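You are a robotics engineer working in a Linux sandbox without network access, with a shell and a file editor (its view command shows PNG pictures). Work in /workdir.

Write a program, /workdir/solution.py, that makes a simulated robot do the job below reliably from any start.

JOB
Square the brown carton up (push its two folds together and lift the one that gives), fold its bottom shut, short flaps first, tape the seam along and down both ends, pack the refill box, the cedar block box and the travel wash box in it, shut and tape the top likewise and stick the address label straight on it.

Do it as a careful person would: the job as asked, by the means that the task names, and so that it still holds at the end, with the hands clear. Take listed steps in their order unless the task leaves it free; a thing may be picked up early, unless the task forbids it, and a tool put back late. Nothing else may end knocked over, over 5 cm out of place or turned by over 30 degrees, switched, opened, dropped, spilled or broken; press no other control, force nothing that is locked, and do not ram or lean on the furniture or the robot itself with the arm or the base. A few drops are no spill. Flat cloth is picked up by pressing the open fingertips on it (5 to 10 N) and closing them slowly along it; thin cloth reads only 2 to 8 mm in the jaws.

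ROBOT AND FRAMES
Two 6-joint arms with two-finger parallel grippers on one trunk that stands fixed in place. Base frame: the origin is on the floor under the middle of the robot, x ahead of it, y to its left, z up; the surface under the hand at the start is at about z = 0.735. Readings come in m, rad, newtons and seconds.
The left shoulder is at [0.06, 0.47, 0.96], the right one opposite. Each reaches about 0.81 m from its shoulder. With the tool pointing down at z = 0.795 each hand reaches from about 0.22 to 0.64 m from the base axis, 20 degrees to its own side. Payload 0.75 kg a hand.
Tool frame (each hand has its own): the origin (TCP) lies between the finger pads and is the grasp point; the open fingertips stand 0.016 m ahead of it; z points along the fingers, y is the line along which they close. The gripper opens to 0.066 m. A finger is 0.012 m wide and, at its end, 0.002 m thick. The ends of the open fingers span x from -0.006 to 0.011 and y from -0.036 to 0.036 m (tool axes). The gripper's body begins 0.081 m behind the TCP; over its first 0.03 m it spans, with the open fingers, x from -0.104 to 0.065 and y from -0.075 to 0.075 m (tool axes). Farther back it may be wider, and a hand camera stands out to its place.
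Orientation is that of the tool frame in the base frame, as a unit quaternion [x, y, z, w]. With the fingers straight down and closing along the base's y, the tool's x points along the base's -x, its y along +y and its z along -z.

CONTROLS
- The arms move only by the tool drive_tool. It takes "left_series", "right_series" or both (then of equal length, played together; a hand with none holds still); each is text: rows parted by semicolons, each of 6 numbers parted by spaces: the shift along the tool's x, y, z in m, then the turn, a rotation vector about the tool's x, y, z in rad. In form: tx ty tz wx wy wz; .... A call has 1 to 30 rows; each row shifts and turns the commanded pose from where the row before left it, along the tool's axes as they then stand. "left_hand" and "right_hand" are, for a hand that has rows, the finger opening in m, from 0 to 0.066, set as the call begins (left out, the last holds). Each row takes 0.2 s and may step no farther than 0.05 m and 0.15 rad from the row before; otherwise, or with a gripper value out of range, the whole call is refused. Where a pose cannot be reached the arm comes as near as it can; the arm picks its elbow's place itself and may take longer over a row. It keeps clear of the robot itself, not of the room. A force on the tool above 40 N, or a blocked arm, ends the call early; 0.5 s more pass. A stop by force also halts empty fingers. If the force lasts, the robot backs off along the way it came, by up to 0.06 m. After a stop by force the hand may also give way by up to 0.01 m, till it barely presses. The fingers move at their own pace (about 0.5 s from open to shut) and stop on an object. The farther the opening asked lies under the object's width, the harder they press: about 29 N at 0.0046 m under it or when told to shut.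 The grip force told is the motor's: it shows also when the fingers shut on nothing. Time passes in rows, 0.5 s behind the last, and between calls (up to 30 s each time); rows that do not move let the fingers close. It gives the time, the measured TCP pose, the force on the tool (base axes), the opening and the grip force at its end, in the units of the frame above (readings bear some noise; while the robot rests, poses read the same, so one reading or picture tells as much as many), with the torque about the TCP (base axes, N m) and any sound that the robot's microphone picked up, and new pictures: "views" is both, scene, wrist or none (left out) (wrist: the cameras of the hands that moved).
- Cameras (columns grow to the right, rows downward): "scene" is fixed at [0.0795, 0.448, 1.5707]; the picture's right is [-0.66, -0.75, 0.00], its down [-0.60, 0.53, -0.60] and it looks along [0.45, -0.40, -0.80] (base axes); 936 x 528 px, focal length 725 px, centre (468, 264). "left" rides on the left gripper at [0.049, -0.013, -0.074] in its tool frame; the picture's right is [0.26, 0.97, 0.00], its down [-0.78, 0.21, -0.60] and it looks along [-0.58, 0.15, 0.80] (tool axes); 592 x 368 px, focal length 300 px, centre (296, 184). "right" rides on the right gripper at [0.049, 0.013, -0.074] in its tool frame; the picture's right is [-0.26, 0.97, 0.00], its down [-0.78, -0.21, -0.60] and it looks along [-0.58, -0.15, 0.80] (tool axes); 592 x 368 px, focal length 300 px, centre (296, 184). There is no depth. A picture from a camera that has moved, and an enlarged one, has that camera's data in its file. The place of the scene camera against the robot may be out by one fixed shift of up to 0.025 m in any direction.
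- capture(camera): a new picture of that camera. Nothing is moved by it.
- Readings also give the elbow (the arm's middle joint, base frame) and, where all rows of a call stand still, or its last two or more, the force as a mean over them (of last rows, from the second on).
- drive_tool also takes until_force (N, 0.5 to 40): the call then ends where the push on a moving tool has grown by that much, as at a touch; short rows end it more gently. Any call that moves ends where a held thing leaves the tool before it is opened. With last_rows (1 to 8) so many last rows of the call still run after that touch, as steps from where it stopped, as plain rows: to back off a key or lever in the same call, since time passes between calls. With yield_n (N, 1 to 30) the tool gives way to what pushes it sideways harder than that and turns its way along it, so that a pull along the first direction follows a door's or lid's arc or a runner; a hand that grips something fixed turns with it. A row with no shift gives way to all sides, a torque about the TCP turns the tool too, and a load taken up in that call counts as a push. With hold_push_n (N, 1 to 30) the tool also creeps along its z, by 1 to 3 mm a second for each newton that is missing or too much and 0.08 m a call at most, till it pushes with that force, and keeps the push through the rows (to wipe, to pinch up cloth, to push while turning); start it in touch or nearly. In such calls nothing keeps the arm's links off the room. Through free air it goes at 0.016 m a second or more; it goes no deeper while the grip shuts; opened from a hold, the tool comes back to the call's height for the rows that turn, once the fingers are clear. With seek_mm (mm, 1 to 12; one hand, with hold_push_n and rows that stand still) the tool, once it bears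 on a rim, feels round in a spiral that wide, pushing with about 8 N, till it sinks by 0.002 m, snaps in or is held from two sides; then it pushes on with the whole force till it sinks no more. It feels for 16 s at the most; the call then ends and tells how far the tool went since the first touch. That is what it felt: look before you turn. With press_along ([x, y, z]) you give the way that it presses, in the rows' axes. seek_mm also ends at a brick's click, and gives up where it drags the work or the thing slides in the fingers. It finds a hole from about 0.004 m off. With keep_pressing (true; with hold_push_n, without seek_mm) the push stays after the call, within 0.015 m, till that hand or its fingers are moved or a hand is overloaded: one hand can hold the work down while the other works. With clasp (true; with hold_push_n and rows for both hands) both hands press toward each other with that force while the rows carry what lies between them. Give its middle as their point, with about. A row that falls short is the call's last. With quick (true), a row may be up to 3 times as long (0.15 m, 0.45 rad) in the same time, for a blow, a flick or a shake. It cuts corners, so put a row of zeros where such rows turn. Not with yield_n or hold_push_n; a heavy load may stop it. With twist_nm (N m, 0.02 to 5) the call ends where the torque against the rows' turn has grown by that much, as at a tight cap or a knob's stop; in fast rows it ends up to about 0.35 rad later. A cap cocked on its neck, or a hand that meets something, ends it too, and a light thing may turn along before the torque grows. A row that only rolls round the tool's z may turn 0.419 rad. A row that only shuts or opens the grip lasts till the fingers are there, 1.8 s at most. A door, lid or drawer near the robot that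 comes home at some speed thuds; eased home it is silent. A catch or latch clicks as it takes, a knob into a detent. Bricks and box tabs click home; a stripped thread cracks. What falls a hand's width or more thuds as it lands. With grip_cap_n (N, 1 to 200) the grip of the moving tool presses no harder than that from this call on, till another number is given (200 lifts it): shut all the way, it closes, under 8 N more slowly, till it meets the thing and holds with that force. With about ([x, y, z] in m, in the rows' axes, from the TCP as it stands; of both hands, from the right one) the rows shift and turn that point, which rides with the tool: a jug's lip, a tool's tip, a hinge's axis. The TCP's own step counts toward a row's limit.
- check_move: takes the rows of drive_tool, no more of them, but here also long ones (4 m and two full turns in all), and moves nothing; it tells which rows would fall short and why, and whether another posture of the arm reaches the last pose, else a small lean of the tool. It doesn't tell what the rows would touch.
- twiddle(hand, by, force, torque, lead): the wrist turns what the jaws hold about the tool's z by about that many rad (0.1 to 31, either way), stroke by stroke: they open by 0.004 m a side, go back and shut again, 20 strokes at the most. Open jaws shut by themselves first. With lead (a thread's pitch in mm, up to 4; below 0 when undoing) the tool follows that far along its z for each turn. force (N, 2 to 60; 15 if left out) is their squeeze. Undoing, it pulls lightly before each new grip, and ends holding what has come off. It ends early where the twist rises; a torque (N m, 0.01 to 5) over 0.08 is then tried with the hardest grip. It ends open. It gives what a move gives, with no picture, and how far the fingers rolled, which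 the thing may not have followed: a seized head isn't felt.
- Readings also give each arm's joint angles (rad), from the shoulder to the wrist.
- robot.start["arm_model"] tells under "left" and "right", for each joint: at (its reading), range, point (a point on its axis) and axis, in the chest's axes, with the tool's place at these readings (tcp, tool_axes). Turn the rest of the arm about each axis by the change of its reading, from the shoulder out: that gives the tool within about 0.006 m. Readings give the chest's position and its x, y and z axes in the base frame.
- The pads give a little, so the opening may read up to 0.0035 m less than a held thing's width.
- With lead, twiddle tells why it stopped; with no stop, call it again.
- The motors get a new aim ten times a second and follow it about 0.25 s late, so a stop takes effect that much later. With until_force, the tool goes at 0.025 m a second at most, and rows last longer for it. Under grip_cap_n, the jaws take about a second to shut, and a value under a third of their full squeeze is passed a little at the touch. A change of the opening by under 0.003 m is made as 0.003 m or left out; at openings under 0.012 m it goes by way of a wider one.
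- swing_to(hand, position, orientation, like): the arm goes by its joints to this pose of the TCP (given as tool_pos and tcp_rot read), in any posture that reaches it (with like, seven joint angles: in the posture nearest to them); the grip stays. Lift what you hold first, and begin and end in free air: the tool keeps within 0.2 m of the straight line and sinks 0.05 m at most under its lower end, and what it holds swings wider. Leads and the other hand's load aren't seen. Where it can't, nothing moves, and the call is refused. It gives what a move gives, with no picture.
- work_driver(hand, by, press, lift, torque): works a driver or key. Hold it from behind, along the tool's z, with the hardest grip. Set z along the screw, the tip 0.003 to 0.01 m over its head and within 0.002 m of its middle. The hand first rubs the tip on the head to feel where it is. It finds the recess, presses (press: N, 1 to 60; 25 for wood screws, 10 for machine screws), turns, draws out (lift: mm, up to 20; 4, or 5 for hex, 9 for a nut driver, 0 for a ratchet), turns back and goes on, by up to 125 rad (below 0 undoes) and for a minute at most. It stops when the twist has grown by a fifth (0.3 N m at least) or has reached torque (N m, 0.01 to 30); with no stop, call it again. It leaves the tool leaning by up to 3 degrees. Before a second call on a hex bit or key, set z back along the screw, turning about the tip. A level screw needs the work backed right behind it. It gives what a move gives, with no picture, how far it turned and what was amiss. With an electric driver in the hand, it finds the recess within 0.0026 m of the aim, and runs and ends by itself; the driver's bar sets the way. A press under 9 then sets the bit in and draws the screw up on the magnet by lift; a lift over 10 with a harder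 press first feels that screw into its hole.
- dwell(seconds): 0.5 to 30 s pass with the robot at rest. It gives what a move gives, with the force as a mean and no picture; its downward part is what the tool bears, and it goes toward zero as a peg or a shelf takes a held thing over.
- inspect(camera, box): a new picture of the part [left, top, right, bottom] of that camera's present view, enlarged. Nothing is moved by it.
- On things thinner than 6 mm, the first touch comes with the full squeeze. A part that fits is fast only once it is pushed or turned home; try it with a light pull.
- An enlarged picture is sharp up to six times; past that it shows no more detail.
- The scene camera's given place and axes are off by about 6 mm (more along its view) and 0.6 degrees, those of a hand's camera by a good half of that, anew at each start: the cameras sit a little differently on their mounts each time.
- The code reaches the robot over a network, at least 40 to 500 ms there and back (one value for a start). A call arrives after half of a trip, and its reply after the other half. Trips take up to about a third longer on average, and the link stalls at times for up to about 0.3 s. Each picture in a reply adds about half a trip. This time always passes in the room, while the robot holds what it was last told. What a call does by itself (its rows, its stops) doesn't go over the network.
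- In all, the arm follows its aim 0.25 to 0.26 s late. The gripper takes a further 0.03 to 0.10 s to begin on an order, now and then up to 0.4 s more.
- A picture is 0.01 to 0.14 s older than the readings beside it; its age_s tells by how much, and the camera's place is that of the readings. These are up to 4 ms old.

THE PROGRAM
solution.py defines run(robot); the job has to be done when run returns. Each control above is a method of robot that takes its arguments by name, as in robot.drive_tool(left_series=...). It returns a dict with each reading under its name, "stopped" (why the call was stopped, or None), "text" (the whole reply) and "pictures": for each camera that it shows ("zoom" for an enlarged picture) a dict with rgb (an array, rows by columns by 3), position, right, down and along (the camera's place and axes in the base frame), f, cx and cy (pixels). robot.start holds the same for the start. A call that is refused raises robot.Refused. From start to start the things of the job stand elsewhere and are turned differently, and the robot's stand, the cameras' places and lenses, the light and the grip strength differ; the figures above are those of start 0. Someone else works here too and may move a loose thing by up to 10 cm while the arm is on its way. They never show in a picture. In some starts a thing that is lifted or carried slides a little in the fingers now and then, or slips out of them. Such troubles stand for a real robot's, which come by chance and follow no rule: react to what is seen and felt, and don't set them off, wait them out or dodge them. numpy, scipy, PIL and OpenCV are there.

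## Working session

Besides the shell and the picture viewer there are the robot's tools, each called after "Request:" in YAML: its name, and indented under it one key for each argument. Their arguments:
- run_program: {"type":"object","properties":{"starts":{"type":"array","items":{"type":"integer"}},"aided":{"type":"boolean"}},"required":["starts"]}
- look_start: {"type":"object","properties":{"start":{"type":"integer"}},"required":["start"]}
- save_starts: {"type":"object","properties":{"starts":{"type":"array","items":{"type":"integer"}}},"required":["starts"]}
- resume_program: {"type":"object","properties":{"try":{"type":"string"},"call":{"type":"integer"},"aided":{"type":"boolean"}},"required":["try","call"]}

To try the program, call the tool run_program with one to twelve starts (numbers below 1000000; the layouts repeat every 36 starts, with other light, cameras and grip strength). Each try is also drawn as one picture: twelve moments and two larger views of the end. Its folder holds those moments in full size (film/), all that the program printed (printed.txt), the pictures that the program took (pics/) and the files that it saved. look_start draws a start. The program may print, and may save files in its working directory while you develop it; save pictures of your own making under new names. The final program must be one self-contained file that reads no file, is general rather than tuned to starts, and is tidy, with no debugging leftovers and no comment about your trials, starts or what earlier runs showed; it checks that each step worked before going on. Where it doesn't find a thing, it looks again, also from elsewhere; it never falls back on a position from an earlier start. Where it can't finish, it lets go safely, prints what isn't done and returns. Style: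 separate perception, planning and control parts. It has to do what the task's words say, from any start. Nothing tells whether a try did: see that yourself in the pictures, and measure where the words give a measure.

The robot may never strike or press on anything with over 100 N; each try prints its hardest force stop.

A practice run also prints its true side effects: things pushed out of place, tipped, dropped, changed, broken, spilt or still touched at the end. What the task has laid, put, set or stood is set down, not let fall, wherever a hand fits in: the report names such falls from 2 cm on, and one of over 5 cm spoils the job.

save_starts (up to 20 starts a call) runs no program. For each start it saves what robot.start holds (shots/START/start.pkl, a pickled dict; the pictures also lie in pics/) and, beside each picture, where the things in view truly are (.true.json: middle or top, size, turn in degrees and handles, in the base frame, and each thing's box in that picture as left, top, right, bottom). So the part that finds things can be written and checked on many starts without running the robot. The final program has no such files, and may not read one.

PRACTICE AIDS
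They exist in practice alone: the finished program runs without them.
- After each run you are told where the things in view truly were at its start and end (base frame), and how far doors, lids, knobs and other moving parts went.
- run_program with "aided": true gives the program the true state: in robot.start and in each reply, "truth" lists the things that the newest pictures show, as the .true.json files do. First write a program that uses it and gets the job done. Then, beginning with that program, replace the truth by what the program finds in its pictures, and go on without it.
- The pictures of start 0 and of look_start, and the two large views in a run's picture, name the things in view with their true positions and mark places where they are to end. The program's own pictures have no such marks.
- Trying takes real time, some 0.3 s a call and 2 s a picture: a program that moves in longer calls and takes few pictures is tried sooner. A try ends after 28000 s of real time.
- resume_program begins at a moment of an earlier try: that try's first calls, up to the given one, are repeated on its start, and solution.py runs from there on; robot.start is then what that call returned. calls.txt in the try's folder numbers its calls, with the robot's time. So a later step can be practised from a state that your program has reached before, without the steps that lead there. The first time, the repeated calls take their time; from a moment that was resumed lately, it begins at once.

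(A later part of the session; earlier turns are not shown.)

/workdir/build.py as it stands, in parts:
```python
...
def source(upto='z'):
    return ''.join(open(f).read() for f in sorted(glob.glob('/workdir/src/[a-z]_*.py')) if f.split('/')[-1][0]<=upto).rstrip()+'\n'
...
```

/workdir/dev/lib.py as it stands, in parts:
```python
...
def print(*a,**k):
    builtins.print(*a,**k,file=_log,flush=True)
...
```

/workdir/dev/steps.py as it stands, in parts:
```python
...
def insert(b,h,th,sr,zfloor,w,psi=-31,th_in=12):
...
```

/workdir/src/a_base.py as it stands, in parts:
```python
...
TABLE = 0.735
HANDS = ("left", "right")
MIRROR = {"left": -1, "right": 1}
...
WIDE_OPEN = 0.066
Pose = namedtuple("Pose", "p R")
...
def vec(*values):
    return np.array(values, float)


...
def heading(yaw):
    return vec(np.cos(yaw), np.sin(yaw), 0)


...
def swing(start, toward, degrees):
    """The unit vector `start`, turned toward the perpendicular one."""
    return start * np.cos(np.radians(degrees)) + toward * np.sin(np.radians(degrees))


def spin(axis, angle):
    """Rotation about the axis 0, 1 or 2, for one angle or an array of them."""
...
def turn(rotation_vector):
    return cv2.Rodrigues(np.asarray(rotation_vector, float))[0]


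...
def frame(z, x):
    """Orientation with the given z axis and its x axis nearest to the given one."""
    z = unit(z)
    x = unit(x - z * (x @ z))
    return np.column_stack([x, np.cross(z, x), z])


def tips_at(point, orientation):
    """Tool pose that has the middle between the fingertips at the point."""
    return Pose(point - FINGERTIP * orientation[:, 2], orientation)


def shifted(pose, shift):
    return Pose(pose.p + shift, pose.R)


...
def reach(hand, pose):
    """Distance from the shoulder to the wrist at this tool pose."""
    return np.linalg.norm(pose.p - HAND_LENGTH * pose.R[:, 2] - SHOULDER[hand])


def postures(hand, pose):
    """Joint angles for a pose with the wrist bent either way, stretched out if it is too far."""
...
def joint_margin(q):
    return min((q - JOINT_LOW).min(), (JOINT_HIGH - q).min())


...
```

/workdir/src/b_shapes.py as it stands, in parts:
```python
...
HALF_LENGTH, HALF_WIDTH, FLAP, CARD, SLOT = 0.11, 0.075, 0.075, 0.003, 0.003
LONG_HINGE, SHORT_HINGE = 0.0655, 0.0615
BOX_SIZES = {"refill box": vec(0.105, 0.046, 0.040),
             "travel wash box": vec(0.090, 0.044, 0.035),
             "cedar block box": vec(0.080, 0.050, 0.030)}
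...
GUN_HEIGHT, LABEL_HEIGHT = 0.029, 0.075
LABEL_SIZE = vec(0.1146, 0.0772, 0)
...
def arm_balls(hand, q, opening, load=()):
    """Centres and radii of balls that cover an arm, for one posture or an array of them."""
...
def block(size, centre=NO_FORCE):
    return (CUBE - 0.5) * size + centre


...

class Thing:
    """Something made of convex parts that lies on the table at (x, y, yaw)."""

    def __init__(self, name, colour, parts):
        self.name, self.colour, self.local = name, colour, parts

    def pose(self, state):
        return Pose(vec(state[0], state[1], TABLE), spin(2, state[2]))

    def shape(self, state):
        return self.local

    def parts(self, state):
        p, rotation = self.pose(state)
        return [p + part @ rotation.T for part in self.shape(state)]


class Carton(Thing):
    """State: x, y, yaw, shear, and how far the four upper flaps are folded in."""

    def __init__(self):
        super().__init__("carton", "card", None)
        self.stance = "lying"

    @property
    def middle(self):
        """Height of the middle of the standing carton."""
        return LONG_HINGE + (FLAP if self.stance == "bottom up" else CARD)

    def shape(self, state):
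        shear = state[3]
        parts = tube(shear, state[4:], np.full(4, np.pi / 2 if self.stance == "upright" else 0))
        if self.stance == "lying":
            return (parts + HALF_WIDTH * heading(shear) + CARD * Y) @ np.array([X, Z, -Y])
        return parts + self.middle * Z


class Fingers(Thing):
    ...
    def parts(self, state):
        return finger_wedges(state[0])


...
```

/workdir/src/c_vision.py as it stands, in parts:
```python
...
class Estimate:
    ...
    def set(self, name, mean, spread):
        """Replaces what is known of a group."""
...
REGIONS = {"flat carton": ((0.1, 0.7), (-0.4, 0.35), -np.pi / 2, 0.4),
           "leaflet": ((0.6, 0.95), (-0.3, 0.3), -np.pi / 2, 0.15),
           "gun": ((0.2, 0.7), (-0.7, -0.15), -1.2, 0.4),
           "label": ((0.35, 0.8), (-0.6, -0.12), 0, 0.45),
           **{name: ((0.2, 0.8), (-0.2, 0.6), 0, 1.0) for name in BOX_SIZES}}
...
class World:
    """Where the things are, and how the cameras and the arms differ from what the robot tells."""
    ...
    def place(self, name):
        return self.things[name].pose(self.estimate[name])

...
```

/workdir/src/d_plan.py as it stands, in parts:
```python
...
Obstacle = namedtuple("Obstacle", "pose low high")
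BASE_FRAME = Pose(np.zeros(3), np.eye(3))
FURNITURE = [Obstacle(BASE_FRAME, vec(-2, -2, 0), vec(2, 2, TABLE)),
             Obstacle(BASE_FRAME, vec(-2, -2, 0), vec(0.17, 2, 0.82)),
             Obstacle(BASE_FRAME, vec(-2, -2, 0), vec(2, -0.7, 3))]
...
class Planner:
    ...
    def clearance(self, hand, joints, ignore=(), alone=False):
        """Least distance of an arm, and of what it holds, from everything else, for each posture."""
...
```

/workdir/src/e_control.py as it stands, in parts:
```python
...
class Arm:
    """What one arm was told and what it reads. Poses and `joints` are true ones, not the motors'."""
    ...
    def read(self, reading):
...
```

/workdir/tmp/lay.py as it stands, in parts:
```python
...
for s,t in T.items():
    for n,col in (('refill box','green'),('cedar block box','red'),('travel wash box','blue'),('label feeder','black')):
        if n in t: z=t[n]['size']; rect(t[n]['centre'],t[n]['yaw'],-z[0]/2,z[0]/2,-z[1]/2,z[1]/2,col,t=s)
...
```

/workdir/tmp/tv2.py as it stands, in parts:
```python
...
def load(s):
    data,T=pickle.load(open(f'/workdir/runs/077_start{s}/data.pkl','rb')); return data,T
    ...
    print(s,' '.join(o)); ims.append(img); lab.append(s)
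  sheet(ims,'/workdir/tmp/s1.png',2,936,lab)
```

```bash
cd /workdir; cat runs/073_start26/log.txt | cut -c1-170; echo; cat runs/026_start26/log.txt | cut -c1-200
```

```text
#453  l p[0.328 0.011 0.888] e[16 11 -1] er[-2.1 -0.7  6. ] F[ 2  0 14] T[ 0.22 -0.18  0.11] w0.0658 g0 
#460  r p[ 0.341 -0.348  1.053] e[-1 -1 -4] er[ 0.7  0.  -0.2] F[ 0  1 -7] T[ 0.42  0.2  -0.04] w0.0217 g25 
  #460  gun c[0.379, -0.396, 1.052] y-67.0 t13 | tool: c[ 0.047 -0.018  0.034] h[-0.016  0.003 -0.034]
  gun in tool [ 0.0474 -0.017   0.0338] theta 46.85344474020216
465 0.150 -0.045 32 est [148   3 -42] P [-1. -0.  1.] F [-7.  9.  5.] true gam 29.5 roll 1.4 roller [ 0.1499  0.002  -0.0525] seen True
466 0.120 -0.045 32 est [112   2 -45] P [ 1.  4. -1.] F [ 8. -9.  4.] 
467 0.115 -0.045 32 est [109   2 -44] P [ 2.  3. -1.] F [ 9. -8.  5.] 
468 0.110 -0.045 32 est [108   1 -44] P [ 3.  4. -2.] F [10. -8.  5.] 
   !! 469 heard: rip
469 0.105 -0.045 32 est [108   1 -44] P [ 4.  3. -1.] F [10. -7.  5.] 
471 0.099 -0.045 32 est [105  -1 -44] P [ 5.  3. -1.] F [11. -9.  5.] true gam 22.9 roll 1.3 roller [ 0.1258 -0.0014 -0.069 ] seen True
472 0.099 -0.025 32 est [103  -1 -27] P [5. 0. 0.] F [5. 1. 8.] 
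   !! 473 heard: rip
473 0.099 -0.005 32 est [104   0  -8] P [ 5.  0. -0.] F [ 5. -0.  9.] 
474 0.099 0.005 32 est [103   0   2] P [ 5. -0.  0.] F [ 7. -0.  8.] 
   !! 475 heard: rip
475 0.099 0.010 32 est [104   0   7] P [ 5.  0. -0.] F [5. 0. 9.] 
476 0.099 0.015 32 est [104  -1  11] P [ 5. -0.  1.] F [ 5. -0.  7.] 
477 0.099 0.020 32 est [104  -1  16] P [ 5. -0.  1.] F [ 6. -2.  9.] 
   !! 478 heard: rip
478 0.099 0.025 32 est [100  -1  27] P [ 4.  1. -1.] F [5. 0. 5.] 
479 0.099 0.030 32 est [73  1 34] P [-1.  0.  2.] F [-2.  2.  6.] 
481 0.078 0.030 25 est [76  0 32] P [ 0.  1. -2.] F [ 5. -8.  2.] true gam 18.2 roll -0.1 roller [ 0.0941 -0.0041  0.013 ] seen True
482 0.078 0.025 25 est [77  1 29] P [ 0.  1. -2.] F [ 5. -8.  3.] 
483 0.078 0.020 25 est [76  2 25] P [ 0.  1. -2.] F [ 4. -5.  2.] 
484 0.078 0.015 25 est [76  2 24] P [-0.  4. -4.] F [ 2. -3. -0.] 
485 0.078 0.010 25 est [77  4 19] P [ 0.  2. -3.] F [ 1. -1.  0.] 
486 0.078 0.005 25 est [76  5 18] P [-0.  3. -5.] F [ 1. -1. -2.] 
   !! 487 heard: rip
487 0.078 -0.000 25 est [74  6 13] P [-0.  1. -5.] F [ 1. -2. -2.] 
489 0.078 -0.012 25 est [71  9  7] P [-0. -1. -6.] F [ 2. -3. -5.] true gam 29.9 roll -4.7 roller [ 0.0587 -0.0184  0.0106] seen True
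   !! 490 heard: rip
490 0.065 -0.012 18 est [50  8  6] P [ 0.  1. -6.] F [ 3. -8. -1.] 
   !! 491 heard: rip
492 0.045 -0.012 10 est [32  9  6] P [ 0. -1. -5.] F [ 3. -6. -3.] true gam 15.5 roll -4.2 roller [ 0.0133 -0.0168  0.0102] seen True
  #500  C[0.301, -0.086, 0.802] y148.0 t90 bbf=90.0 btf=90.3 bw=92.6 ftf=89.6 lbf=89.7 ltf=90.9 lw=87.4 rtf=91.3 rw=87.4
   !! 501 heard: rip
501 0.020 -0.012 0 est [ 9 10  7] P [ 1.  2. -8.] F [ 1. -4. -4.] 
   !! 502 heard: rip
502 -0.005 -0.009 -10 est [-13  12  11] P [  1.  -0. -11.] F [ 3.  4. -2.] 
   !! 503 heard: rip
503 -0.030 -0.007 -20 est [-37  13  14] P [  0.  -1. -16.] F [ 2.  4. -3.] 
504 -0.055 -0.005 -30 est [-59   8  11] P [ -1.   0. -14.] F [3. 5. 1.] 
   !! 505 heard: rip
506 -0.075 -0.005 -33 est [-79   6  11] P [ -1.   2. -14.] F [5. 5. 0.] true gam -37.4 roll -3.4 roller [-0.0823 -0.0185  0.0103] seen True
   !! 507 heard: rip
507 -0.083 -0.005 -33 est [-88   7  10] P [ -1.   2. -14.] F [5. 6. 1.] 
508 -0.091 -0.005 -33 est [-95   7  11] P [ -0.   3. -14.] F [4. 7. 2.] 
509 -0.099 -0.005 -33 est [-104    6   10] P [ -1.   2. -14.] F [6. 6. 1.] 
510 -0.107 -0.005 -33 est [-120    3    5] P [ -2.   1. -10.] F [2. 3. 4.] 
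511 -0.115 -0.005 -33 est [-129    1   -2] P [-2.  0. -9.] F [5. 7. 6.] 
513 -0.118 -0.008 -48 est [-120    1   -4] P [-2. -1. -4.] F [8. 8. 6.] true gam -45.4 roll 1.0 roller [-0.1395 -0.0052 -0.0192] seen True
  #519  C[0.301, -0.086, 0.802] y148.0 t90 bbf=90.0 btf=90.3 bw=92.6 ftf=89.6 lbf=89.7 ltf=90.8 lw=87.4 rtf=91.3 rw=87.4
520 -0.088 -0.008 -52 est [-101    0   -9] P [-4. -2. -3.] F [-12.  -8.   3.] 
   !! 521 heard: rip
521 -0.081 -0.008 -52 est [-101    0   -9] P [-5. -1. -4.] F [-12.  -9.   4.] 
523 -0.077 -0.008 -52 est [-100    0  -10] P [-6. -1. -4.] F [-12.  -8.   4.] true gam -44.4 roll 1.0 roller [-0.1294 -0.0114 -0.0353] seen True
   !! 524 heard: rip
524 -0.077 -0.023 -55 est [-99   0 -21] P [-5. -1. -4.] F [2. 6. 3.] 
526 -0.077 -0.038 -55 est [-98   0 -34] P [-5. -0. -5.] F [-5. -1.  2.] true gam -47.0 roll -4.2 roller [-0.1294 -0.0315 -0.062 ] seen True
527 -0.077 -0.053 -55 est [-97   1 -49] P [-5.  1. -5.] F [-4. -0.  1.] 
529 -0.077 -0.068 -55 est [-97   3 -61] P [-5. -0. -6.] F [-5. -0.  1.] true gam -47.6 roll -7.8 roller [-0.1302 -0.0436 -0.0887] seen True
530 -0.120 -0.058 -48 est [-120    1  -54] P [-2. -1. -5.] F [3. 2. 7.] 
531 -0.140 -0.058 -40 est [-137    4  -56] P [-1. -2. -7.] F [-7. -8.  4.] 
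532 -0.160 -0.058 -32 est [-148    7  -55] P [ 0. -3. -9.] F [ -5. -10.   4.] 
533 -0.180 -0.058 -25 est [-151   11  -54] P [  2.  -4. -11.] F [ -2. -13.   4.] 
   !! 534 heard: snap
  #535  C[0.301, -0.086, 0.802] y148.0 t90 bbf=90.0 btf=90.4 bw=92.6 ftf=89.6 lbf=89.7 ltf=90.8 lw=87.4 rtf=91.3 rw=87.4
  #544  C[0.312, -0.069, 0.802] y154.0 t90 bbf=90.0 btf=90.4 bw=92.6 ftf=89.5 lbf=89.7 ltf=90.8 lw=87.4 rtf=91.3 rw=87.4
{'name': 'red tape gun', 'centre': [0.371, -0.346, 0.764], 'size': [0.307, 0.125, 0.058], 'yaw': -71.0, 'tilt': 0, 'foot_top_z': [0.735, 0.793], 'handles': [[0.324, -0.26

touch 0.0011942481573589125 0.0016747009145449132 10.4 4.2
z 0.0017838358891859585 0.00927315806388651 0.3719401981020716
  #17 F14 -16 16 gap 0.3698 C[0.436, 0.122, 0.747] y-90.0 t5 bw=175.7 lw=4.3
  #19 F18 -20 19 gap 0.3656 C[0.435, 0.12, 0.737] y-90.0 t0 bw=161.8 lw=18.2
#20 30 l p[0.439 0.223 0.754] e[4 4 1] er[ 0.2 -0.4 -0.1] F[-5 14  1] T[ 0.12  0.1  -0.14] w0.0 g19 
#20  r p[ 0.432 -0.113  0.846] e[-3  4  3] er[ 0.1 -0.5  0.8] F[  0 -11   0] T[-0.29 -0.09 -0.04] w0.066 g0 
  #21  C[0.434, 0.104, 0.737] y-91.0 t0 bw=148.5 lw=31.5
#22 60 l p[0.435 0.16  0.757] e[ 0 -4  3] er[-0.1 -0.4 -0.7] F[-5  9  0] T[ 0.07 -0.06 -0.04] w0.0 g19 
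#22  r p[ 0.432 -0.112  0.904] e[-3  5  5] er[ 0.4 -0.6  0.6] F[ 0 -6  2] T[-0.22 -0.03  0.04] w0.066 g0 
  #23  C[0.432, 0.04, 0.739] y-90.0 t1 bw=112.9 lw=67.1
#24 85 l p[0.439 0.105 0.755] e[4 0 3] er[-0.3 -0.4  0.3] F[ 1  4 -1] T[-0.39 -0.12  0.08] w0.0 g20 
#24  r p[ 0.431 -0.117  0.916] e[-4  0 -1] er[-0.3  0.1  0.8] F[-1 -6 -1] T[-0.1   0.02 -0.03] w0.066 g0 
  #25  C[0.433, -0.018, 0.739] y-91.0 t1 bw=91.9 lw=88.1
#26 96 l p[0.435 0.092 0.752] e[ 0 -2  2] er[-0.2  0.1 -0.4] F[ 1  3 -1] T[-0.24 -0.05  0.13] w0.0 g19 
#26  r p[ 0.431 -0.104  0.916] e[-4 -3 -2] er[-0.4  0.3  0.3] F[-4 -6  8] T[-0.28  0.08  0.06] w0.0659 g0 
  #27  C[0.431, -0.034, 0.739] y-91.0 t1 bw=80.8 lw=99.2
  #29  C[0.43, -0.033, 0.737] y-90.0 t0 bw=80.8 lw=99.2
#30 120 r p[ 0.43  -0.041  0.892] e[-5  0 -6] er[-0.6  0.4  0.7] F[-4 -5  3] T[-0.07  0.03  0.04] w0.0658 g0 
  #31  C[0.429, -0.033, 0.737] y-90.0 t0 bw=56.0 lw=124.0 rw=124.0
#32 142 r p[0.439 0.001 0.874] e[ 4 -1 14] er[ 0.8 -0.8  0.1] F[-7 -9 14] T[-0.5   0.06  0.  ] w0.0657 g0 
  #33  C[0.436, -0.013, 0.737] y-90.0 t0 bw=45.0 lw=135.0 rw=135.0
  #36  C[0.43, -0.018, 0.737] y-89.0 t0 bw=94.9 lw=85.1 rw=85.1
```

```bash
cd /workdir; cat runs/*/log.txt runs/*/printed.txt 2>/dev/null | grep -iE "reach|STOP |refus|meet" | sed -E 's/[-0-9.]+/N/g' | cut -c1-230 | sort | uniq -c | sort -rn | head -24; python3 -c "
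import pickle
T=pickle.load(open('tmp/truth0.pkl','rb'))
print({k:(v['centre'],v['yaw']) for k,v in T[4].items()})"; ls runs/077_start3; head -5 runs/077_start3/calls.txt
```

```text
      7 Refused: row N steps farther than a row can; nothing moved
      5 STOP stopped in row N (right hand): the force on the tool passed its limit at N N (the readings are from after the stop); the commanded pose is now the measured one
      5 STOP stopped in row N (left hand): the held thing left the tool; the commanded pose is now the measured one
      3 STOP stopped in row N (right hand): the held thing left the tool; the commanded pose is now the measured one
      3 STOP stopped in row N (left hand): the arm was blocked; the commanded pose is now the measured one
      3    !! N left hand out of reach, approached as far as the arm can: row N (row N: the arm would meet the other arm; short by N m and N rad)
      2 STOP stopped in row N (right hand): the force on the tool changed by as much as was asked; the commanded pose now lies on the row's line, as far along as the tool got
      2 STOP stopped in row N (right hand): the arm was blocked (hand on something outside); the commanded pose is now the measured one
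      2 STOP stopped in row N (left hand): the force on the tool changed by as much as was asked; the commanded pose now lies on the row's line, as far along as the tool got
      2 N N right hand would fall short: row N, N, N, N, N, N, N, N, N, N, N, N (row N: the arm would meet the robot's body; short by N m and N rad; no clear posture reaches the last pose from here)
      2    !! N left hand out of reach, approached as far as the arm can: row N (row N: the arm would meet the robot's body; short by N m and N rad)
      2     if q is None: raise ValueError(f'unreachable {h} {p}')
      1 left hand out of reach, approached as far as the arm can: row N (row N: the arm is 
      1 ['Refused', 'start']
      1 ValueError: unreachable right [N N N]
      1 ValueError: unreachable right [ N N  N]
      1 STOP stopped in row N (right hand): the arm was blocked; the commanded pose is now the measured one
      1 STOP stopped in row N (left hand): the force on the tool passed its limit at N N (the readings are from after the stop); the commanded pose is now the measured one
      1 STOP stopped in row N (left hand): the arm was blocked (hand on something outside); the commanded pose is now the measured one
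      1 Refused: the box must be [left, top, right, bottom]
      1 Refused: N is not a number from N to N
      1 N N right hand would fall short: row N, N, N, N, N, N, N, N, N, N, N, N, N, N, N, N, N, N, N (row N: the arm would meet the robot's body; short by N m and N rad; no clear posture reaches the last pose from here)
      1 N N right hand would fall short: row N, N, N, N, N, N, N, N, N, N, N, N, N, N (row N: the arm would meet the robot's body; short by N m and N rad; no clear posture reaches the last pose from here)
calls.txt
data.pkl
film
film.png
log.txt
pics
printed.txt
solution.py
1 1.5 s swing_to
2 5.3 s drive_tool
3 6.3 s swing_to
4 10.2 s drive_tool
5 10.5 s captureTraceback (most recent call last):
  File "<string>", line 4, in <module>
    print({k:(v['centre'],v['yaw']) for k,v in T[4].items()})
              ~^^^^^^^^^^
KeyError: 'centre'
```

```bash
cd /workdir; git init -q 2>/dev/null; printf 'runs/\nshots/\ntmp/*.png\ntmp/*.pkl\nstart0/\n__pycache__/\n' > .gitignore; mv src/e_control.py src/f_control.py
cat > src/e_poses.py <<'EOF'
# ----------------------------------------------------------------------------
# Planning: hand poses for each piece of work
# ----------------------------------------------------------------------------
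DOWN = frame(-Z, -X)
PARKED = {"left": Pose(vec(0.27, 0.6, 1.08), DOWN), "right": Pose(vec(0.26, -0.55, 1.1), DOWN)}
# Where the standing carton is worked on (x, y, yaw): both arms reach all of its seam there.
WORK_SPOT = {"bottom up": vec(0.345, -0.055, np.radians(-35)), "upright": vec(0.355, 0, np.radians(-33))}
LEFT_FOLD, RIGHT_FOLD = -0.11, 0.26
ROLLER_RADIUS = 0.012

# How a box is held: the tool's lean along it and across it, and how far the tips are behind its middle.
Grasp = namedtuple("Grasp", "lean roll offset")
# How a box goes in: its grasp, the rail's place along the carton, and the height of what it rests on.
Packing = namedtuple("Packing", "grasp rail floor")
PACKING = {"refill box": Packing(Grasp(-5, 0, -0.025), -0.022, 0.008),
           "travel wash box": Packing(Grasp(22, 0, 0.008), 0.012, 0.008),
           "cedar block box": Packing(Grasp(15, 0, 0), -0.028, 0.048)}


def chisel(inward, tilt, x_near, lean=0):
    """Points down and by `tilt` along `inward`, closes in that plane, and leans toward its x by `lean`."""
    side = np.cross(Z, inward)
    return frame(swing(-Z, inward, tilt), side * np.sign(side @ x_near)) @ spin(1, -np.radians(lean))


def slanted(forward, lean):
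    """Points down and by `lean` along `forward`, and closes across that plane."""
    return frame(swing(-Z, forward, lean), -forward)


def backed_off(pose, distance):
    return shifted(pose, -distance * pose.R[:, 2])


def box_pose(state, grasp):
    """The tool's pose on a box that lies at (x, y, yaw)."""
    forward, roll = heading(state[2]), np.radians(grasp.roll)
    tips = vec(state[0], state[1], TABLE + 0.014 + 0.012 * abs(np.sin(roll))) - grasp.offset * forward
    return tips_at(tips, slanted(forward, grasp.lean) @ spin(0, roll))


def gun_grasp(place):
    """The tool's pose on the handle of the lying gun."""
    forward = place.R[:, 0]
    pointing = swing(-Z, forward, 35)
    return Pose(place.p + place.R @ vec(-0.058, -0.017, GUN_HEIGHT) + 0.008 * pointing, frame(pointing, forward))


def label_grasp(place, depth, height):
    """The tool's pose with its tips `depth` past the free edge of the label."""
    forward, side = place.R[:, 0], place.R[:, 1]
    tips = place.p + (depth - LABEL_SIZE[0] / 2) * forward + (LABEL_HEIGHT + height) * Z
    return tips_at(tips, frame(swing(forward, -Z, 15), -side))


class Site:
    """The carton's axes on the table, and hand poses that are given in them."""

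    def __init__(self, state, stance="lying"):
        self.state, self.stance = vec(*state[:3]), stance
        self.centre, self.along = vec(state[0], state[1], TABLE), heading(state[2])
        self.across = np.cross(Z, self.along)
        self.short_hinge = carton_middle(stance) + SHORT_HINGE
        self.long_hinge = carton_middle(stance) + LONG_HINGE
        self.top = self.long_hinge + CARD

    def at(self, along, across, height):
        return self.centre + along * self.along + across * self.across + height * Z

    def local(self, point):
        return (point - self.centre) @ np.column_stack([self.along, self.across, Z])

    def toward(self, other, share):
        return Site(self.state + share * (other.state - self.state), self.stance)

    def fold_finger(self, hand, along, height, tilt=25):
        """On a fold of the flat carton: the shut left fingers, or the outer one of the open right hand."""
        inward = -MIRROR[hand] * self.along
        spread = WIDE_OPEN / 2 * swing(inward, Z, tilt) * (hand == "right")
        return tips_at(self.at(along, 0, height) + spread, chisel(inward, tilt, -X))

    def flap_pinch(self, hinge, pitch, lean=28):
        """On the middle of a long flap that points to the robot at a pitch of 0, and up at 90."""
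        to_hinge = swing(self.across, -Z, pitch)
        return Pose(hinge - 0.053 * to_hinge, frame(swing(to_hinge, self.along, lean), -self.along))

    def short_flap_pad(self, hand, angle, radius, gap, tilt, opening):
        """The pad of the outer finger on the outside of a short flap that is folded by `angle`."""
        inward = -MIRROR[hand] * self.along
        pad = (self.at(MIRROR[hand] * (HALF_LENGTH + CARD / 2), 0, self.short_hinge)
               + radius * swing(Z, inward, angle) + gap * swing(-inward, Z, angle))
        return tips_at(pad + opening / 2 * swing(inward, Z, tilt), self.over_end(hand, tilt))

    def over_end(self, hand, tilt):
        return chisel(-MIRROR[hand] * self.along, tilt, -MIRROR[hand] * self.across, 9 * (hand == "right"))

    def astride_end(self, hand, inset, height):
        """The open fingers astride an end wall."""
        tips = self.at(MIRROR[hand] * (HALF_LENGTH + CARD / 2 - inset), 0.012, self.short_hinge + height)
        return tips_at(tips, self.over_end(hand, 0))

    def end_pinch(self, side, angle):
        """On the near end of the front (-1) or back (1) long flap, which is folded by `angle`."""
        flap = swing(Z, -side * self.across, angle)
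        tips = self.at(0.021 - HALF_LENGTH, side * (HALF_WIDTH + CARD / 2), self.long_hinge) + 0.05 * flap
        return tips_at(tips, frame(swing(-flap, self.along, 70), flap))

    def front_flap_press(self, angle):
        """The shut right fingers on the front long flap."""
        tips = (self.at(0.055, -HALF_WIDTH, self.long_hinge) + 0.048 * swing(Z, self.across, angle)
                + CARD * swing(-self.across, Z, angle))
        return tips_at(tips, chisel(self.across, np.interp(angle, [30, 85], [35, 15]), -self.along, -12))

    def astride_seam(self, along, across, height, lean=35):
        """The left hand from the near end, one finger on each long flap."""
        return tips_at(self.at(along, across, self.top + height), frame(swing(-Z, self.along, lean), self.along))

    def side_hold(self, along, across, height):
        """The left hand from behind the carton, out of the tape gun's way."""
        return tips_at(self.at(along, across, self.top + height), frame(swing(-Z, -self.across, 45), Z))

    def gun_axes(self, lean, roll):
        """The gun's axes for a stroke toward the near end, with its handle leaning back by `lean`."""
        forward, up = swing(-Z, -self.along, lean), swing(self.along, -Z, lean)
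        return turn(np.radians(roll) * up) @ np.column_stack([forward, up, np.cross(forward, up)])

    def clasp(self, hand, height, turned, gap=0.0):
        """Shut fingers on the middle of a long wall, rolled with the carton."""
        inward = MIRROR[hand] * self.across
        roll = np.radians(MIRROR[hand] * (turned + (88 if hand == "left" else -92)))
        return tips_at(self.at(0, 0, height) - (HALF_WIDTH + CARD + gap) * inward,
                       frame(swing(inward, -Z, 10), -Z) @ spin(2, roll))

    def inside(self, slew, lean, along, height):
        """The left hand along the open carton's diagonal, given by the middle of the gripper's rail."""
        orientation = slanted(swing(self.along, -self.across, slew), lean)
        return Pose(self.at(along, 0, height) + 0.091 * orientation[:, 2], orientation)

    def label_hold(self, along, height):
        """The right hand with the label over the front flap."""
        return tips_at(self.at(along, -0.037, self.top + height), frame(swing(-self.along, -Z, 28), self.across))


EOF
python3 - <<'EOF'
import re
s=open('/workdir/src/b_shapes.py').read()
s=s.replace('''    @property
    def middle(self):
        """Height of the middle of the standing carton."""
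        return LONG_HINGE + (FLAP if self.stance == "bottom up" else CARD)

''','')
s=s.replace('return parts + self.middle * Z','return parts + carton_middle(self.stance) * Z')
s=s.replace('''class Thing:''','''def carton_middle(stance):
    """Height of the middle of the standing carton."""
    return LONG_HINGE + (FLAP if stance == "bottom up" else CARD)


class Thing:''',1)
open('/workdir/src/b_shapes.py','w').write(s)
EOF
cat > tmp/lay2.py <<'EOF'
import sys,pickle; sys.path.insert(0,'/workdir'); import build; exec(build.source('f'))
np.set_printoptions(precision=3,suppress=True,linewidth=200)
T=pickle.load(open('/workdir/tmp/truth0.pkl','rb'))
TN={'flat carton':'brown carton','leaflet':'carton leaflet','gun':'red tape gun','label':'address label'}
def setup(n):
    w=World(); st=pickle.load(open(f'/workdir/shots/{n}/start.pkl','rb'))
    for k in REGIONS:
        t=T[n].get(TN.get(k,k))
        if t and 'centre' in t: w.estimate.set(k,[*t['centre'][:2],np.radians(t['yaw']+90*(k=='label'))],[.002]*3); w.known.add(k)
    arms={h:Arm(h,w,st) for h in HANDS}
    for h in HANDS: arms[h].motors=postures(h,PARKED[h])[0]
    return w,arms,Planner(w,arms)
def chk(pl,h,P,op,ignore=(),flip=0):
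    pl.arms[h].opening=op; q=postures(h,P)[flip]
    return int(reach(h,P)*1000),round(joint_margin(q),2),round(q[4],2),int(pl.clearance(h,q,ignore,alone=True)[0]*1000)
if __name__=='__main__':
  import pl_ as _
EOF
sed -i '$d' tmp/lay2.py; sed -i '$d' tmp/lay2.py
cat > tmp/a1.py <<'EOF'
exec(open('/workdir/tmp/lay2.py').read())
for n in range(36):
    w,arms,pl=setup(n); s=Site(w.estimate['flat carton']); ig=['flat carton']
    import builtins
    F=FURNITURE[0]; FURNITURE[0]=Obstacle(BASE_FRAME,vec(-2,-2,0),vec(2,2,TABLE-0.03))
    a=chk(pl,'left',s.fold_finger('left',-0.128,0),0,ig); b=chk(pl,'right',s.fold_finger('right',0.274,0),0.066,ig)
    c=chk(pl,'left',s.fold_finger('left',0.038,0,48),0,ig+list(BOX_SIZES)); d=chk(pl,'right',s.fold_finger('right',0.142,0.095),0.066,ig)
    FURNITURE[0]=F
    H=s.at(0.153,-0.0655,0.154)
    e=chk(pl,'left',backed_off(s.flap_pinch(H,15),0.05),0.066,ig)
    print(n,s.state[:2],int(np.degrees(s.state[2])),a,b,c,d,e,set(REGIONS)-w.known or '')
EOF
python3 tmp/a1.py
```

```text
0 [0.451 0.082] -119 (535, np.float64(0.27), np.float64(1.13), 27) (345, np.float64(0.75), np.float64(0.15), -7) (536, np.float64(0.17), np.float64(1.13), 24) (481, np.float64(0.66), np.float64(0.65), 96) (273, np.float64(0.21), np.float64(0.91), 36) {'refill box'}
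1 [0.415 0.113] -59 (296, np.float64(0.79), np.float64(0.17), 17) (605, np.float64(-0.13), np.float64(1.51), 19) (394, np.float64(0.49), np.float64(0.4), 24) (620, np.float64(-0.01), np.float64(1.59), 101) (564, np.float64(0.21), np.float64(1.37), 65) {'leaflet'}<string>:42: RuntimeWarning: invalid value encountered in divide
Traceback (most recent call last):
  File "/workdir/tmp/a1.py", line 6, in <module>
    a=chk(pl,'left',s.fold_finger('left',-0.128,0),0,ig); b=chk(pl,'right',s.fold_finger('right',0.274,0),0.066,ig)
  File "<string>", line 15, in chk
ValueError: cannot convert float NaN to integer
```

```bash
cd /workdir; cat > tmp/a0.py <<'EOF'
import pickle,glob,json,numpy as np
T=pickle.load(open('/workdir/tmp/truth0.pkl','rb'))
for n in range(36):
    miss=[k for k in ('brown carton','carton leaflet','red tape gun','address label','refill box','cedar block box','travel wash box') if k not in T[n] or 'centre' not in T[n][k]]
    if miss: print(n,miss,[k for k in T[n] if 'carton' in k and 'centre' in T[n][k]] if 'brown carton' in miss else '')
print({k:(v.get('centre'),v.get('yaw')) for k,v in T[26].items() if 'carton' in k})
EOF
python3 tmp/a0.py; python3 -c "
import pickle
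T=pickle.load(open('tmp/truth0.pkl','rb'))
print([ (k,v) for k,v in T[4].items() if 'centre' not in v][:2])"
```

```text
0 ['refill box'] 
1 ['carton leaflet'] 
2 ['brown carton', 'carton leaflet'] ['brown carton back wall', 'brown carton back bottom flap', 'brown carton back top flap', 'brown carton left top flap', 'brown carton left wall', 'brown carton front bottom flap', 'brown carton front top flap', 'brown carton left bottom flap']
3 ['carton leaflet', 'red tape gun'] 
4 ['carton leaflet'] 
5 ['carton leaflet'] 
6 ['carton leaflet', 'red tape gun'] 
7 ['red tape gun'] 
8 ['carton leaflet'] 
9 ['red tape gun'] 
10 ['carton leaflet'] 
11 ['red tape gun'] 
12 ['carton leaflet'] 
13 ['carton leaflet'] 
14 ['carton leaflet', 'cedar block box'] 
15 ['carton leaflet'] 
16 ['carton leaflet'] 
17 ['red tape gun'] 
18 ['carton leaflet'] 
19 ['carton leaflet'] 
20 ['carton leaflet'] 
21 ['carton leaflet', 'cedar block box'] 
22 ['carton leaflet'] 
23 ['carton leaflet'] 
24 ['carton leaflet', 'red tape gun'] 
25 ['carton leaflet'] 
26 ['carton leaflet'] 
27 ['carton leaflet'] 
29 ['carton leaflet'] 
30 ['carton leaflet', 'red tape gun'] 
31 ['carton leaflet'] 
32 ['brown carton', 'carton leaflet'] ['brown carton back wall', 'brown carton back bottom flap', 'brown carton back top flap', 'brown carton left top flap', 'brown carton front bottom flap', 'brown carton front top flap', 'brown carton left wall', 'brown carton left bottom flap']
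33 ['carton leaflet'] 
34 ['carton leaflet', 'red tape gun'] 
35 ['refill box'] 
{'brown carton': ([0.435, 0.12, 0.737], -90.0), 'brown carton inside': (None, -90.0), 'brown carton back bottom flap': ([0.331, -0.03, 0.746], None), 'brown carton back wall': ([0.435, -0.03, 0.746], None), 'brown carton front bottom flap': ([0.331, 0.12, 0.737], None), 'brown carton left bottom flap': ([0.335, 0.155, 0.743], None), 'brown carton back top flap': ([0.539, -0.03, 0.746], None), 'brown carton left wall': ([0.435, 0.155, 0.743], None), 'brown carton left top flap': ([0.535, 0.155, 0.743], None), 'brown carton front top flap': ([0.539, 0.12, 0.737], None)}
[('brown carton inside', {'name': 'brown carton inside', 'top': [0.288, -0.033, 0.813], 'size': [0.208, 0.138], 'yaw': -67.0})]
```

```bash
cd /workdir; python3 - <<'EOF'
import pickle,numpy as np
T=pickle.load(open('/workdir/tmp/truth0.pkl','rb'))
for n in (2,32):
    a,b=(np.array(T[n]['brown carton '+k]['centre']) for k in ('left wall','back wall')); e=(b-a)[:2]; e/=np.linalg.norm(e)
    T[n]['brown carton']=dict(centre=[*(b[:2]-0.15*e),0.737],yaw=float(np.degrees(np.arctan2(e[1],e[0]))))
pickle.dump(T,open('/workdir/tmp/truth0.pkl','wb'))
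EOF
sed -i 's/round(joint_margin(q),2),round(q\[4\],2)/float(round(joint_margin(q),2)),float(round(q[4],2))/' tmp/lay2.py
cat > tmp/a2.py <<'EOF'
exec(open('/workdir/tmp/lay2.py').read())
w,arms,pl=setup(26); w.known=set()
FURNITURE[0]=Obstacle(BASE_FRAME,vec(-2,-2,0),vec(2,2,TABLE-0.1))
def score(st):
    s=Site(st); H=s.at(0.153,-0.0655,0.154)
    L=[('left',s.fold_finger('left',-0.128,0),0),('left',s.fold_finger('left',-0.128,0.05),0),('left',s.fold_finger('left',0.038,0,48),0),('right',s.fold_finger('right',0.274,0),.066),('right',s.fold_finger('right',0.26,0.155),.066),('right',s.fold_finger('right',0.15,0.10),.066),
       ('left',backed_off(s.flap_pinch(H,15),0.05),0.066),('left',s.flap_pinch(H,15),0)]
    r=np.array([chk(pl,h,P,o) for h,P,o in L])
    m=np.c_[(595-r[:,0])/10,(r[:,1]-0.08)/0.05,(r[:,2]-0.2)/0.08,(r[:,3]-15)/10]
    i,j=np.unravel_index(m.argmin(),m.shape); return m.min(),'rjwc'[j]+str(i)
if __name__=='__main__':
  for yaw in (-110,-100,-90,-80,-70,-60):
    print(yaw,'   y=',np.arange(-0.08,0.21,0.04))
    for x in (0.34,0.37,0.40,0.43,0.46,0.49):
        print('  ',x,' '.join('%5.1f %s'%score(vec(x,y,np.radians(yaw))) for y in np.arange(-0.08,0.21,0.04)))
  for n in range(36):
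    t=T[n]['brown carton']; print(n,np.round(t['centre'][:2],2),int(t['yaw']),'%.1f %s'%score(vec(*t['centre'][:2],np.radians(t['yaw']))),end=' | ' if n%3<2 else '\n')
EOF
python3 tmp/a2.py
```

```text
-110    y= [-0.08 -0.04  0.    0.04  0.08  0.12  0.16  0.2 ]
   0.34  -0.9 c3  -0.9 c3  -0.9 c3  -0.9 c3  -1.1 w3  -1.2 w3  -0.9 c3  -0.9 c3
   0.37  -0.2 j2   0.8 c7   0.4 w3  -0.3 w3  -0.6 w3  -0.5 w3   0.0 w3   0.8 w3
   0.4  -2.2 j2   0.6 j2   0.6 w3   0.2 w3   0.0 w3   0.1 w3   0.6 w3   0.8 c7
   0.43  -6.0 j2  -1.2 j2   1.0 j2   0.8 w3   0.6 w3   0.9 w3   1.2 c7   1.2 c7
   0.46  -7.0 j2  -4.2 j2  -0.8 j2   1.0 j2   1.4 w3   1.5 w3   2.0 w3   1.5 r5
   0.49  -6.8 j2  -7.0 j2  -3.8 j2  -1.0 j2   0.8 j2   2.0 j2   2.6 j7  -0.2 r5
-100    y= [-0.08 -0.04  0.    0.04  0.08  0.12  0.16  0.2 ]
   0.34   0.8 c7   0.8 c7   0.8 c7   0.8 c7   0.8 c7   0.8 c7   0.8 c7   0.8 c7
   0.37   0.8 c7   0.8 c7   0.8 c7   0.8 c7   0.8 c7   0.8 c7   0.8 c7   0.8 c7
   0.4  -0.4 j2   0.8 c7   0.8 c7   0.8 c7   0.8 c7   0.8 c7   0.8 c7   0.8 c7
   0.43  -2.4 j2   0.4 j2   1.6 c7   1.6 c7   1.6 c7   1.6 c7   1.6 c7   1.6 c7
   0.46  -7.0 j2  -1.6 j2   0.8 j2   2.3 c6   2.3 c6   2.3 c6   2.3 c6   0.2 r5
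   0.49  -7.0 j2  -5.0 j2  -1.2 j2   0.8 j2   2.2 j2   3.2 j2   1.3 r5  -1.7 r5
-90    y= [-0.08 -0.04  0.    0.04  0.08  0.12  0.16  0.2 ]
   0.34  -4.8 j7   0.8 c7   0.8 c7   0.8 c7   0.8 c7   0.8 c7   0.8 c7   0.8 c7
   0.37  -4.8 j7   0.8 c7   0.8 c7   0.8 c7   0.8 c7   0.8 c7   0.8 c7   0.8 c7
   0.4  -4.8 j7   1.0 c7   1.0 c7   1.0 c7   1.0 c7   1.0 c7   1.0 c7   1.0 c7
   0.43  -4.8 j7   1.2 j7   1.9 c6   1.9 c6   1.9 c6   1.9 c6   1.9 c6   0.0 r5
   0.46  -4.8 j7   0.0 j2   2.0 j2   2.7 c6   2.7 c6   2.7 c6   1.0 r5  -1.9 r5
   0.49  -7.0 j2  -2.2 j2   0.2 j2   2.0 j2   3.2 j2   1.6 r5  -1.6 j5  -3.9 r5
-80    y= [-0.08 -0.04  0.    0.04  0.08  0.12  0.16  0.2 ]
   0.34  -6.3 r7  -4.8 j7   0.8 c7   0.8 c7   0.8 c7   0.8 c7   0.8 c7   0.8 c7
   0.37  -6.4 r7  -4.8 j7   0.8 j7   0.8 c7   0.8 c7   0.8 c7   0.8 c7   0.8 c7
   0.4  -6.6 r7  -4.8 j7   0.4 j7   1.9 c6   1.9 c6   1.9 c6   1.9 c6  -0.7 r5
   0.43  -7.0 r7  -4.8 j7   0.0 j7   2.2 c6   2.2 c6   2.2 c6   0.3 r5  -2.6 r5
   0.46  -7.5 r7  -4.8 j7  -0.8 j7   3.2 j7   3.4 r5   0.9 r5  -1.8 r5  -4.6 r5
   0.49  -8.1 r7  -4.8 j7  -2.2 j7   2.6 j7   1.1 r5  -1.6 j5  -3.9 r5  -6.7 r5
-70    y= [-0.08 -0.04  0.    0.04  0.08  0.12  0.16  0.2 ]
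   0.34 -10.9 r7  -6.9 r7  -4.8 j7  -0.5 w0   0.0 w0   0.8 w0   0.8 c7   0.1 r5
   0.37 -11.1 r7  -7.1 r7  -4.8 j7  -0.2 j7   0.4 w0   0.9 w0   1.3 r5  -1.7 r5
   0.4 -11.4 r7  -7.5 r7  -4.8 j7  -0.6 j7   0.8 w0   1.1 w0  -0.7 r5  -3.6 r5
   0.43 -11.9 r7  -7.9 r7  -4.8 j7  -1.6 j7   1.4 w0  -0.1 r5  -2.8 r5  -5.6 r5
   0.46 -12.4 r7  -8.5 r7  -4.8 j7  -3.2 j7   0.1 r5  -2.4 r5  -5.0 r5  -7.7 r5
   0.49 -13.1 r7  -9.3 r7  -5.4 r7  -4.8 j7  -2.3 r5  -4.8 j3  -7.2 r5  -9.9 r5
-60    y= [-0.08 -0.04  0.    0.04  0.08  0.12  0.16  0.2 ]
   0.34 -15.2 r7 -11.2 r7  -7.2 r7  -4.8 j7  -1.1 w1  -0.9 w1  -0.3 w1  -3.1 r5
   0.37 -15.5 r7 -11.5 r7  -7.6 r7  -4.8 j7  -1.0 w0  -0.3 w1  -2.1 r5  -5.0 r5
   0.4 -15.9 r7 -12.0 r7  -8.0 r7  -4.8 j7  -1.8 j7  -1.6 j5  -4.8 j3  -7.0 r5
   0.43 -16.5 r7 -12.5 r7  -8.6 r7  -4.8 j7  -3.6 j7  -4.8 j3  -6.3 r5  -9.0 r5
   0.46 -17.1 r7 -13.2 r7  -9.4 r7  -5.5 r7  -4.8 j3  -6.1 r4  -8.5 r5 -11.2 r5
   0.49 -17.9 r7 -14.0 r7 -10.2 r7  -6.4 r7  -6.9 r4  -8.7 r4 -10.7 r5 -13.3 r5
0 [0.45 0.08] -119 -0.6 w3 | 1 [0.42 0.11] -59 -4.2 j3 | 2 [0.35 0.11] -88 0.8 c7
3 [ 0.47 -0.03] -88 0.2 j2 | 4 [ 0.34 -0.01] -67 -5.2 r7 | 5 [ 0.42 -0.02] -72 -5.0 r7
6 [0.35 0.11] -103 0.5 w3 | 7 [ 0.45 -0.02] -115 -3.0 j2 | 8 [0.34 0.1 ] -100 0.8 c7
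9 [0.38 0.05] -93 0.8 c7 | 10 [0.37 0.17] -100 0.8 c7 | 11 [0.37 0.1 ] -70 0.5 w0
12 [0.38 0.07] -90 0.8 c7 | 13 [0.42 0.03] -83 1.9 c6 | 14 [0.47 0.08] -105 2.5 c6
15 [0.44 0.04] -82 2.6 c6 | 16 [0.36 0.06] -78 0.8 c7 | 17 [0.3  0.05] -84 0.8 c7
18 [0.43 0.07] -91 1.9 c6 | 19 [0.37 0.  ] -66 -4.8 j7 | 20 [0.38 0.12] -90 0.8 c7
21 [ 0.42 -0.01] -104 1.1 c7 | 22 [0.44 0.12] -90 1.9 c6 | 23 [0.44 0.02] -90 1.9 c6
24 [0.44 0.16] -76 -1.6 j5 | 25 [0.4  0.05] -79 1.9 c6 | 26 [0.44 0.12] -90 1.9 c6
27 [ 0.45 -0.06] -102 -2.8 j2 | 28 [0.39 0.16] -83 1.1 c7 | 29 [0.5  0.02] -112 -3.4 j2
30 [ 0.45 -0.07] -94 -1.8 j2 | 31 [0.42 0.08] -79 2.1 c6 | 32 [0.32 0.06] -68 -0.5 w0
33 [0.39 0.01] -76 0.0 j7 | 34 [0.44 0.07] -90 1.9 c6 | 35 [0.4  0.07] -79 1.9 c6
```

```bash
cd /workdir; cat > tmp/a3.py <<'EOF'
exec(open('/workdir/tmp/lay2.py').read())
def pts(w,n): 
    P=np.vstack(w.parts(n)); return cv2.convexHull(P[:,:2].astype(np.float32))[:,0]
for n in range(36):
    w,arms,pl=setup(n); w.known.discard('flat carton'); out=[n]
    F=FURNITURE[0]; FURNITURE[0]=Obstacle(BASE_FRAME,vec(-2,-2,0),vec(2,2,TABLE-0.03))
    if 'gun' in w.known:
        G=np.vstack([np.linspace(a,b,12) for part in w.parts('gun') for a,b in zip(part,np.roll(part,1,0))])
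        d=[]
        for st in WORK_SPOT:
            s=Site(WORK_SPOT[st],st); l=s.local(G); d.append(int(1000*np.linalg.norm(np.maximum(np.abs(l[:,:2])-[.113,.078],0),axis=1).min()))
        out+=['gap',d,'flip',chk(pl,'right',s.clasp('right',0.075,183),0,BOX_SIZES,1)[3]]
        P=gun_grasp(w.place('gun')); out+=['gun',chk(pl,'right',P,0.055,['gun']),chk(pl,'right',shifted(P,0.3*Z-0.05*Y),0.055,['gun'])[:3]]
    P=label_grasp(w.place('label'),0.015,0); q=[chk(pl,'right',P,0.03,['label'],f) for f in (0,1)]
    out+=['label',q[0],q[1][1]]
    FURNITURE[0]=F
    print(*out)
EOF
python3 tmp/a3.py
```

```text
0 gap [0, 50] flip -3 gun (437, 0.51, 1.14, 38) (477, 0.43, 1.77) label (412, 0.43, 1.12, -30) 0.43
1 gap [29, 86] flip -3 gun (410, 0.57, 1.03, 38) (458, 0.54, 1.66) label (403, 0.44, 1.04, -30) 0.44
2 gap [5, 59] flip -3 gun (427, 0.53, 1.12, 38) (468, 0.43, 1.76) label (491, 0.27, 1.22, 25) 0.27
3 label (280, 0.41, 1.2, 52) 0.58
4 gap [155, 210] flip -3 gun (282, 0.74, 0.78, 38) (361, 0.63, 1.57) label (368, 0.49, 1.11, 31) 0.49
5 gap [158, 216] flip -3 gun (291, 0.76, 0.64, 38) (373, 0.94, 1.26) label (382, 0.41, 0.93, -30) 0.47
6 label (284, 0.57, 1.21, 52) 0.57
7 label (389, -0.08, 0.87, 52) 0.46
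8 gap [84, 138] flip -3 gun (345, 0.68, 0.95, 38) (402, 0.48, 1.72) label (348, 0.17, 0.99, 22) 0.52
9 label (281, 0.36, 1.2, 52) 0.57
10 gap [68, 121] flip -3 gun (361, 0.66, 1.0, 38) (413, 0.45, 1.74) label (383, 0.47, 1.21, -29) 0.47
11 label (351, 0.5, 1.02, 52) 0.51
12 gap [103, 156] flip -3 gun (326, 0.71, 0.91, 32) (387, 0.5, 1.7) label (267, 0.54, 1.25, -30) 0.58
13 gap [97, 151] flip -3 gun (331, 0.71, 0.86, 38) (393, 0.62, 1.58) label (317, 0.37, 1.1, -30) 0.55
14 gap [3, 53] flip -3 gun (446, 0.49, 0.98, 38) (488, 0.66, 1.54) label (441, 0.38, 0.79, -30) 0.38
15 gap [22, 79] flip -3 gun (426, 0.54, 1.03, 38) (472, 0.56, 1.64) label (478, 0.3, 1.05, -1) 0.3
16 gap [37, 93] flip -3 gun (407, 0.57, 1.09, 38) (456, 0.44, 1.76) label (321, 0.54, 1.13, -30) 0.54
17 label (379, 0.48, 1.05, 52) 0.48
18 gap [70, 127] flip -3 gun (372, 0.64, 0.97, 38) (428, 0.55, 1.65) label (314, 0.06, 1.09, -30) 0.55
19 gap [83, 141] flip -3 gun (388, 0.61, 0.98, 38) (445, 0.57, 1.63) label (309, 0.22, 1.11, -30) 0.56
20 gap [62, 114] flip -5 gun (367, 0.65, 1.01, 32) (416, 0.45, 1.75) label (297, 0.56, 1.19, -30) 0.56
21 gap [138, 197] flip -3 gun (320, 0.72, 0.82, 38) (393, 0.67, 1.53) label (389, 0.46, 1.1, 17) 0.46
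22 gap [32, 86] flip -3 gun (397, 0.59, 1.04, 38) (443, 0.49, 1.71) label (334, 0.53, 1.09, -30) 0.53
23 gap [115, 171] flip -3 gun (325, 0.71, 0.85, 38) (393, 0.63, 1.57) label (287, 0.29, 1.18, -30) 0.57
24 label (435, 0.39, 0.85, 52) 0.39
25 gap [93, 148] flip -3 gun (395, 0.6, 0.85, 38) (452, 0.77, 1.43) label (395, 0.08, 0.85, -30) 0.45
26 gap [33, 86] flip -3 gun (396, 0.59, 1.04, 38) (442, 0.49, 1.71) label (334, 0.53, 1.09, -30) 0.53
27 gap [176, 235] flip -3 gun (305, 0.74, 0.76, 38) (386, 0.75, 1.45) label (341, 0.52, 1.14, -18) 0.52
28 gap [36, 90] flip -3 gun (397, 0.59, 1.06, 38) (444, 0.46, 1.73) label (354, 0.24, 0.98, -10) 0.51
29 gap [129, 184] flip -3 gun (312, 0.73, 0.82, 38) (384, 0.64, 1.56) label (322, 0.54, 1.11, -18) 0.54
30 label (280, 0.1, 1.19, 52) 0.58
31 gap [36, 95] flip -3 gun (408, 0.57, 0.98, 38) (458, 0.6, 1.6) label (379, 0.36, 0.93, -30) 0.48
32 gap [75, 128] flip -3 gun (357, 0.66, 0.98, 38) (411, 0.47, 1.73) label (226, -0.03, 1.38, -30) 0.45
33 gap [97, 153] flip -3 gun (345, 0.68, 0.9, 38) (407, 0.6, 1.6) label (316, 0.38, 1.1, -30) 0.55
34 label (307, 0.47, 1.13, 52) 0.56
35 gap [78, 136] flip -3 gun (389, 0.61, 1.03, 38) (445, 0.49, 1.7) label (364, 0.5, 1.1, -30) 0.5
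```

```bash
cd /workdir; cat > tmp/a4.py <<'EOF'
exec(open('/workdir/tmp/lay2.py').read())
def px(P): return np.c_[(0.55-P[:,1])*310,(0.8-P[:,0])*310]
ims=[]
for n in (0,1,2,5,10,12,14,16,20,23,25,32):
    w,arms,pl=setup(n); im=np.full((200,400,3),255,np.uint8)
    def poly(P,c,t=1): cv2.polylines(im,[cv2.convexHull(px(P).astype(np.int32))],True,c,t)
    for k in w.known:
        for p in w.parts(k): poly(p,(0,0,200) if k=='gun' else (0,0,0) if k in BOX_SIZES else (120,160,200))
    f=T[n].get('label feeder')
    if f: poly(block(vec(*f['size']))@spin(2,np.radians(f['yaw'])).T+f['centre'],(200,0,0))
    s=Site(WORK_SPOT['bottom up']); poly(block(vec(.226,.156,0))@spin(2,s.state[2]).T+s.centre,(0,160,0))
    P=label_grasp(w.place('label'),0.015,0); c,r=arm_balls('right',postures('right',P)[0],0.03)
    for a,b in zip(c,r):
        if a[2]-b<TABLE+0.06: cv2.circle(im,tuple(px(a[None])[0].astype(int).tolist()),int(b*310),(200,0,200),1)
    cv2.putText(im,str(n),(3,15),0,0.5,(0,0,0)); cv2.rectangle(im,(0,0),(399,199),(0,0,0)); ims.append(im)
cv2.imwrite('/workdir/tmp/s1.png',np.vstack([np.hstack(ims[i:i+3]) for i in range(0,12,3)]))
print(f)
EOF
python3 tmp/a4.py
```

```text
{'name': 'label feeder', 'centre': [0.533, -0.373, 0.772], 'size': [0.12, 0.118, 0.075], 'yaw': -77.0, 'tilt': 0, 'foot_top_z': [0.735, 0.81], 'box': [688, 338, 802, 464]}
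```

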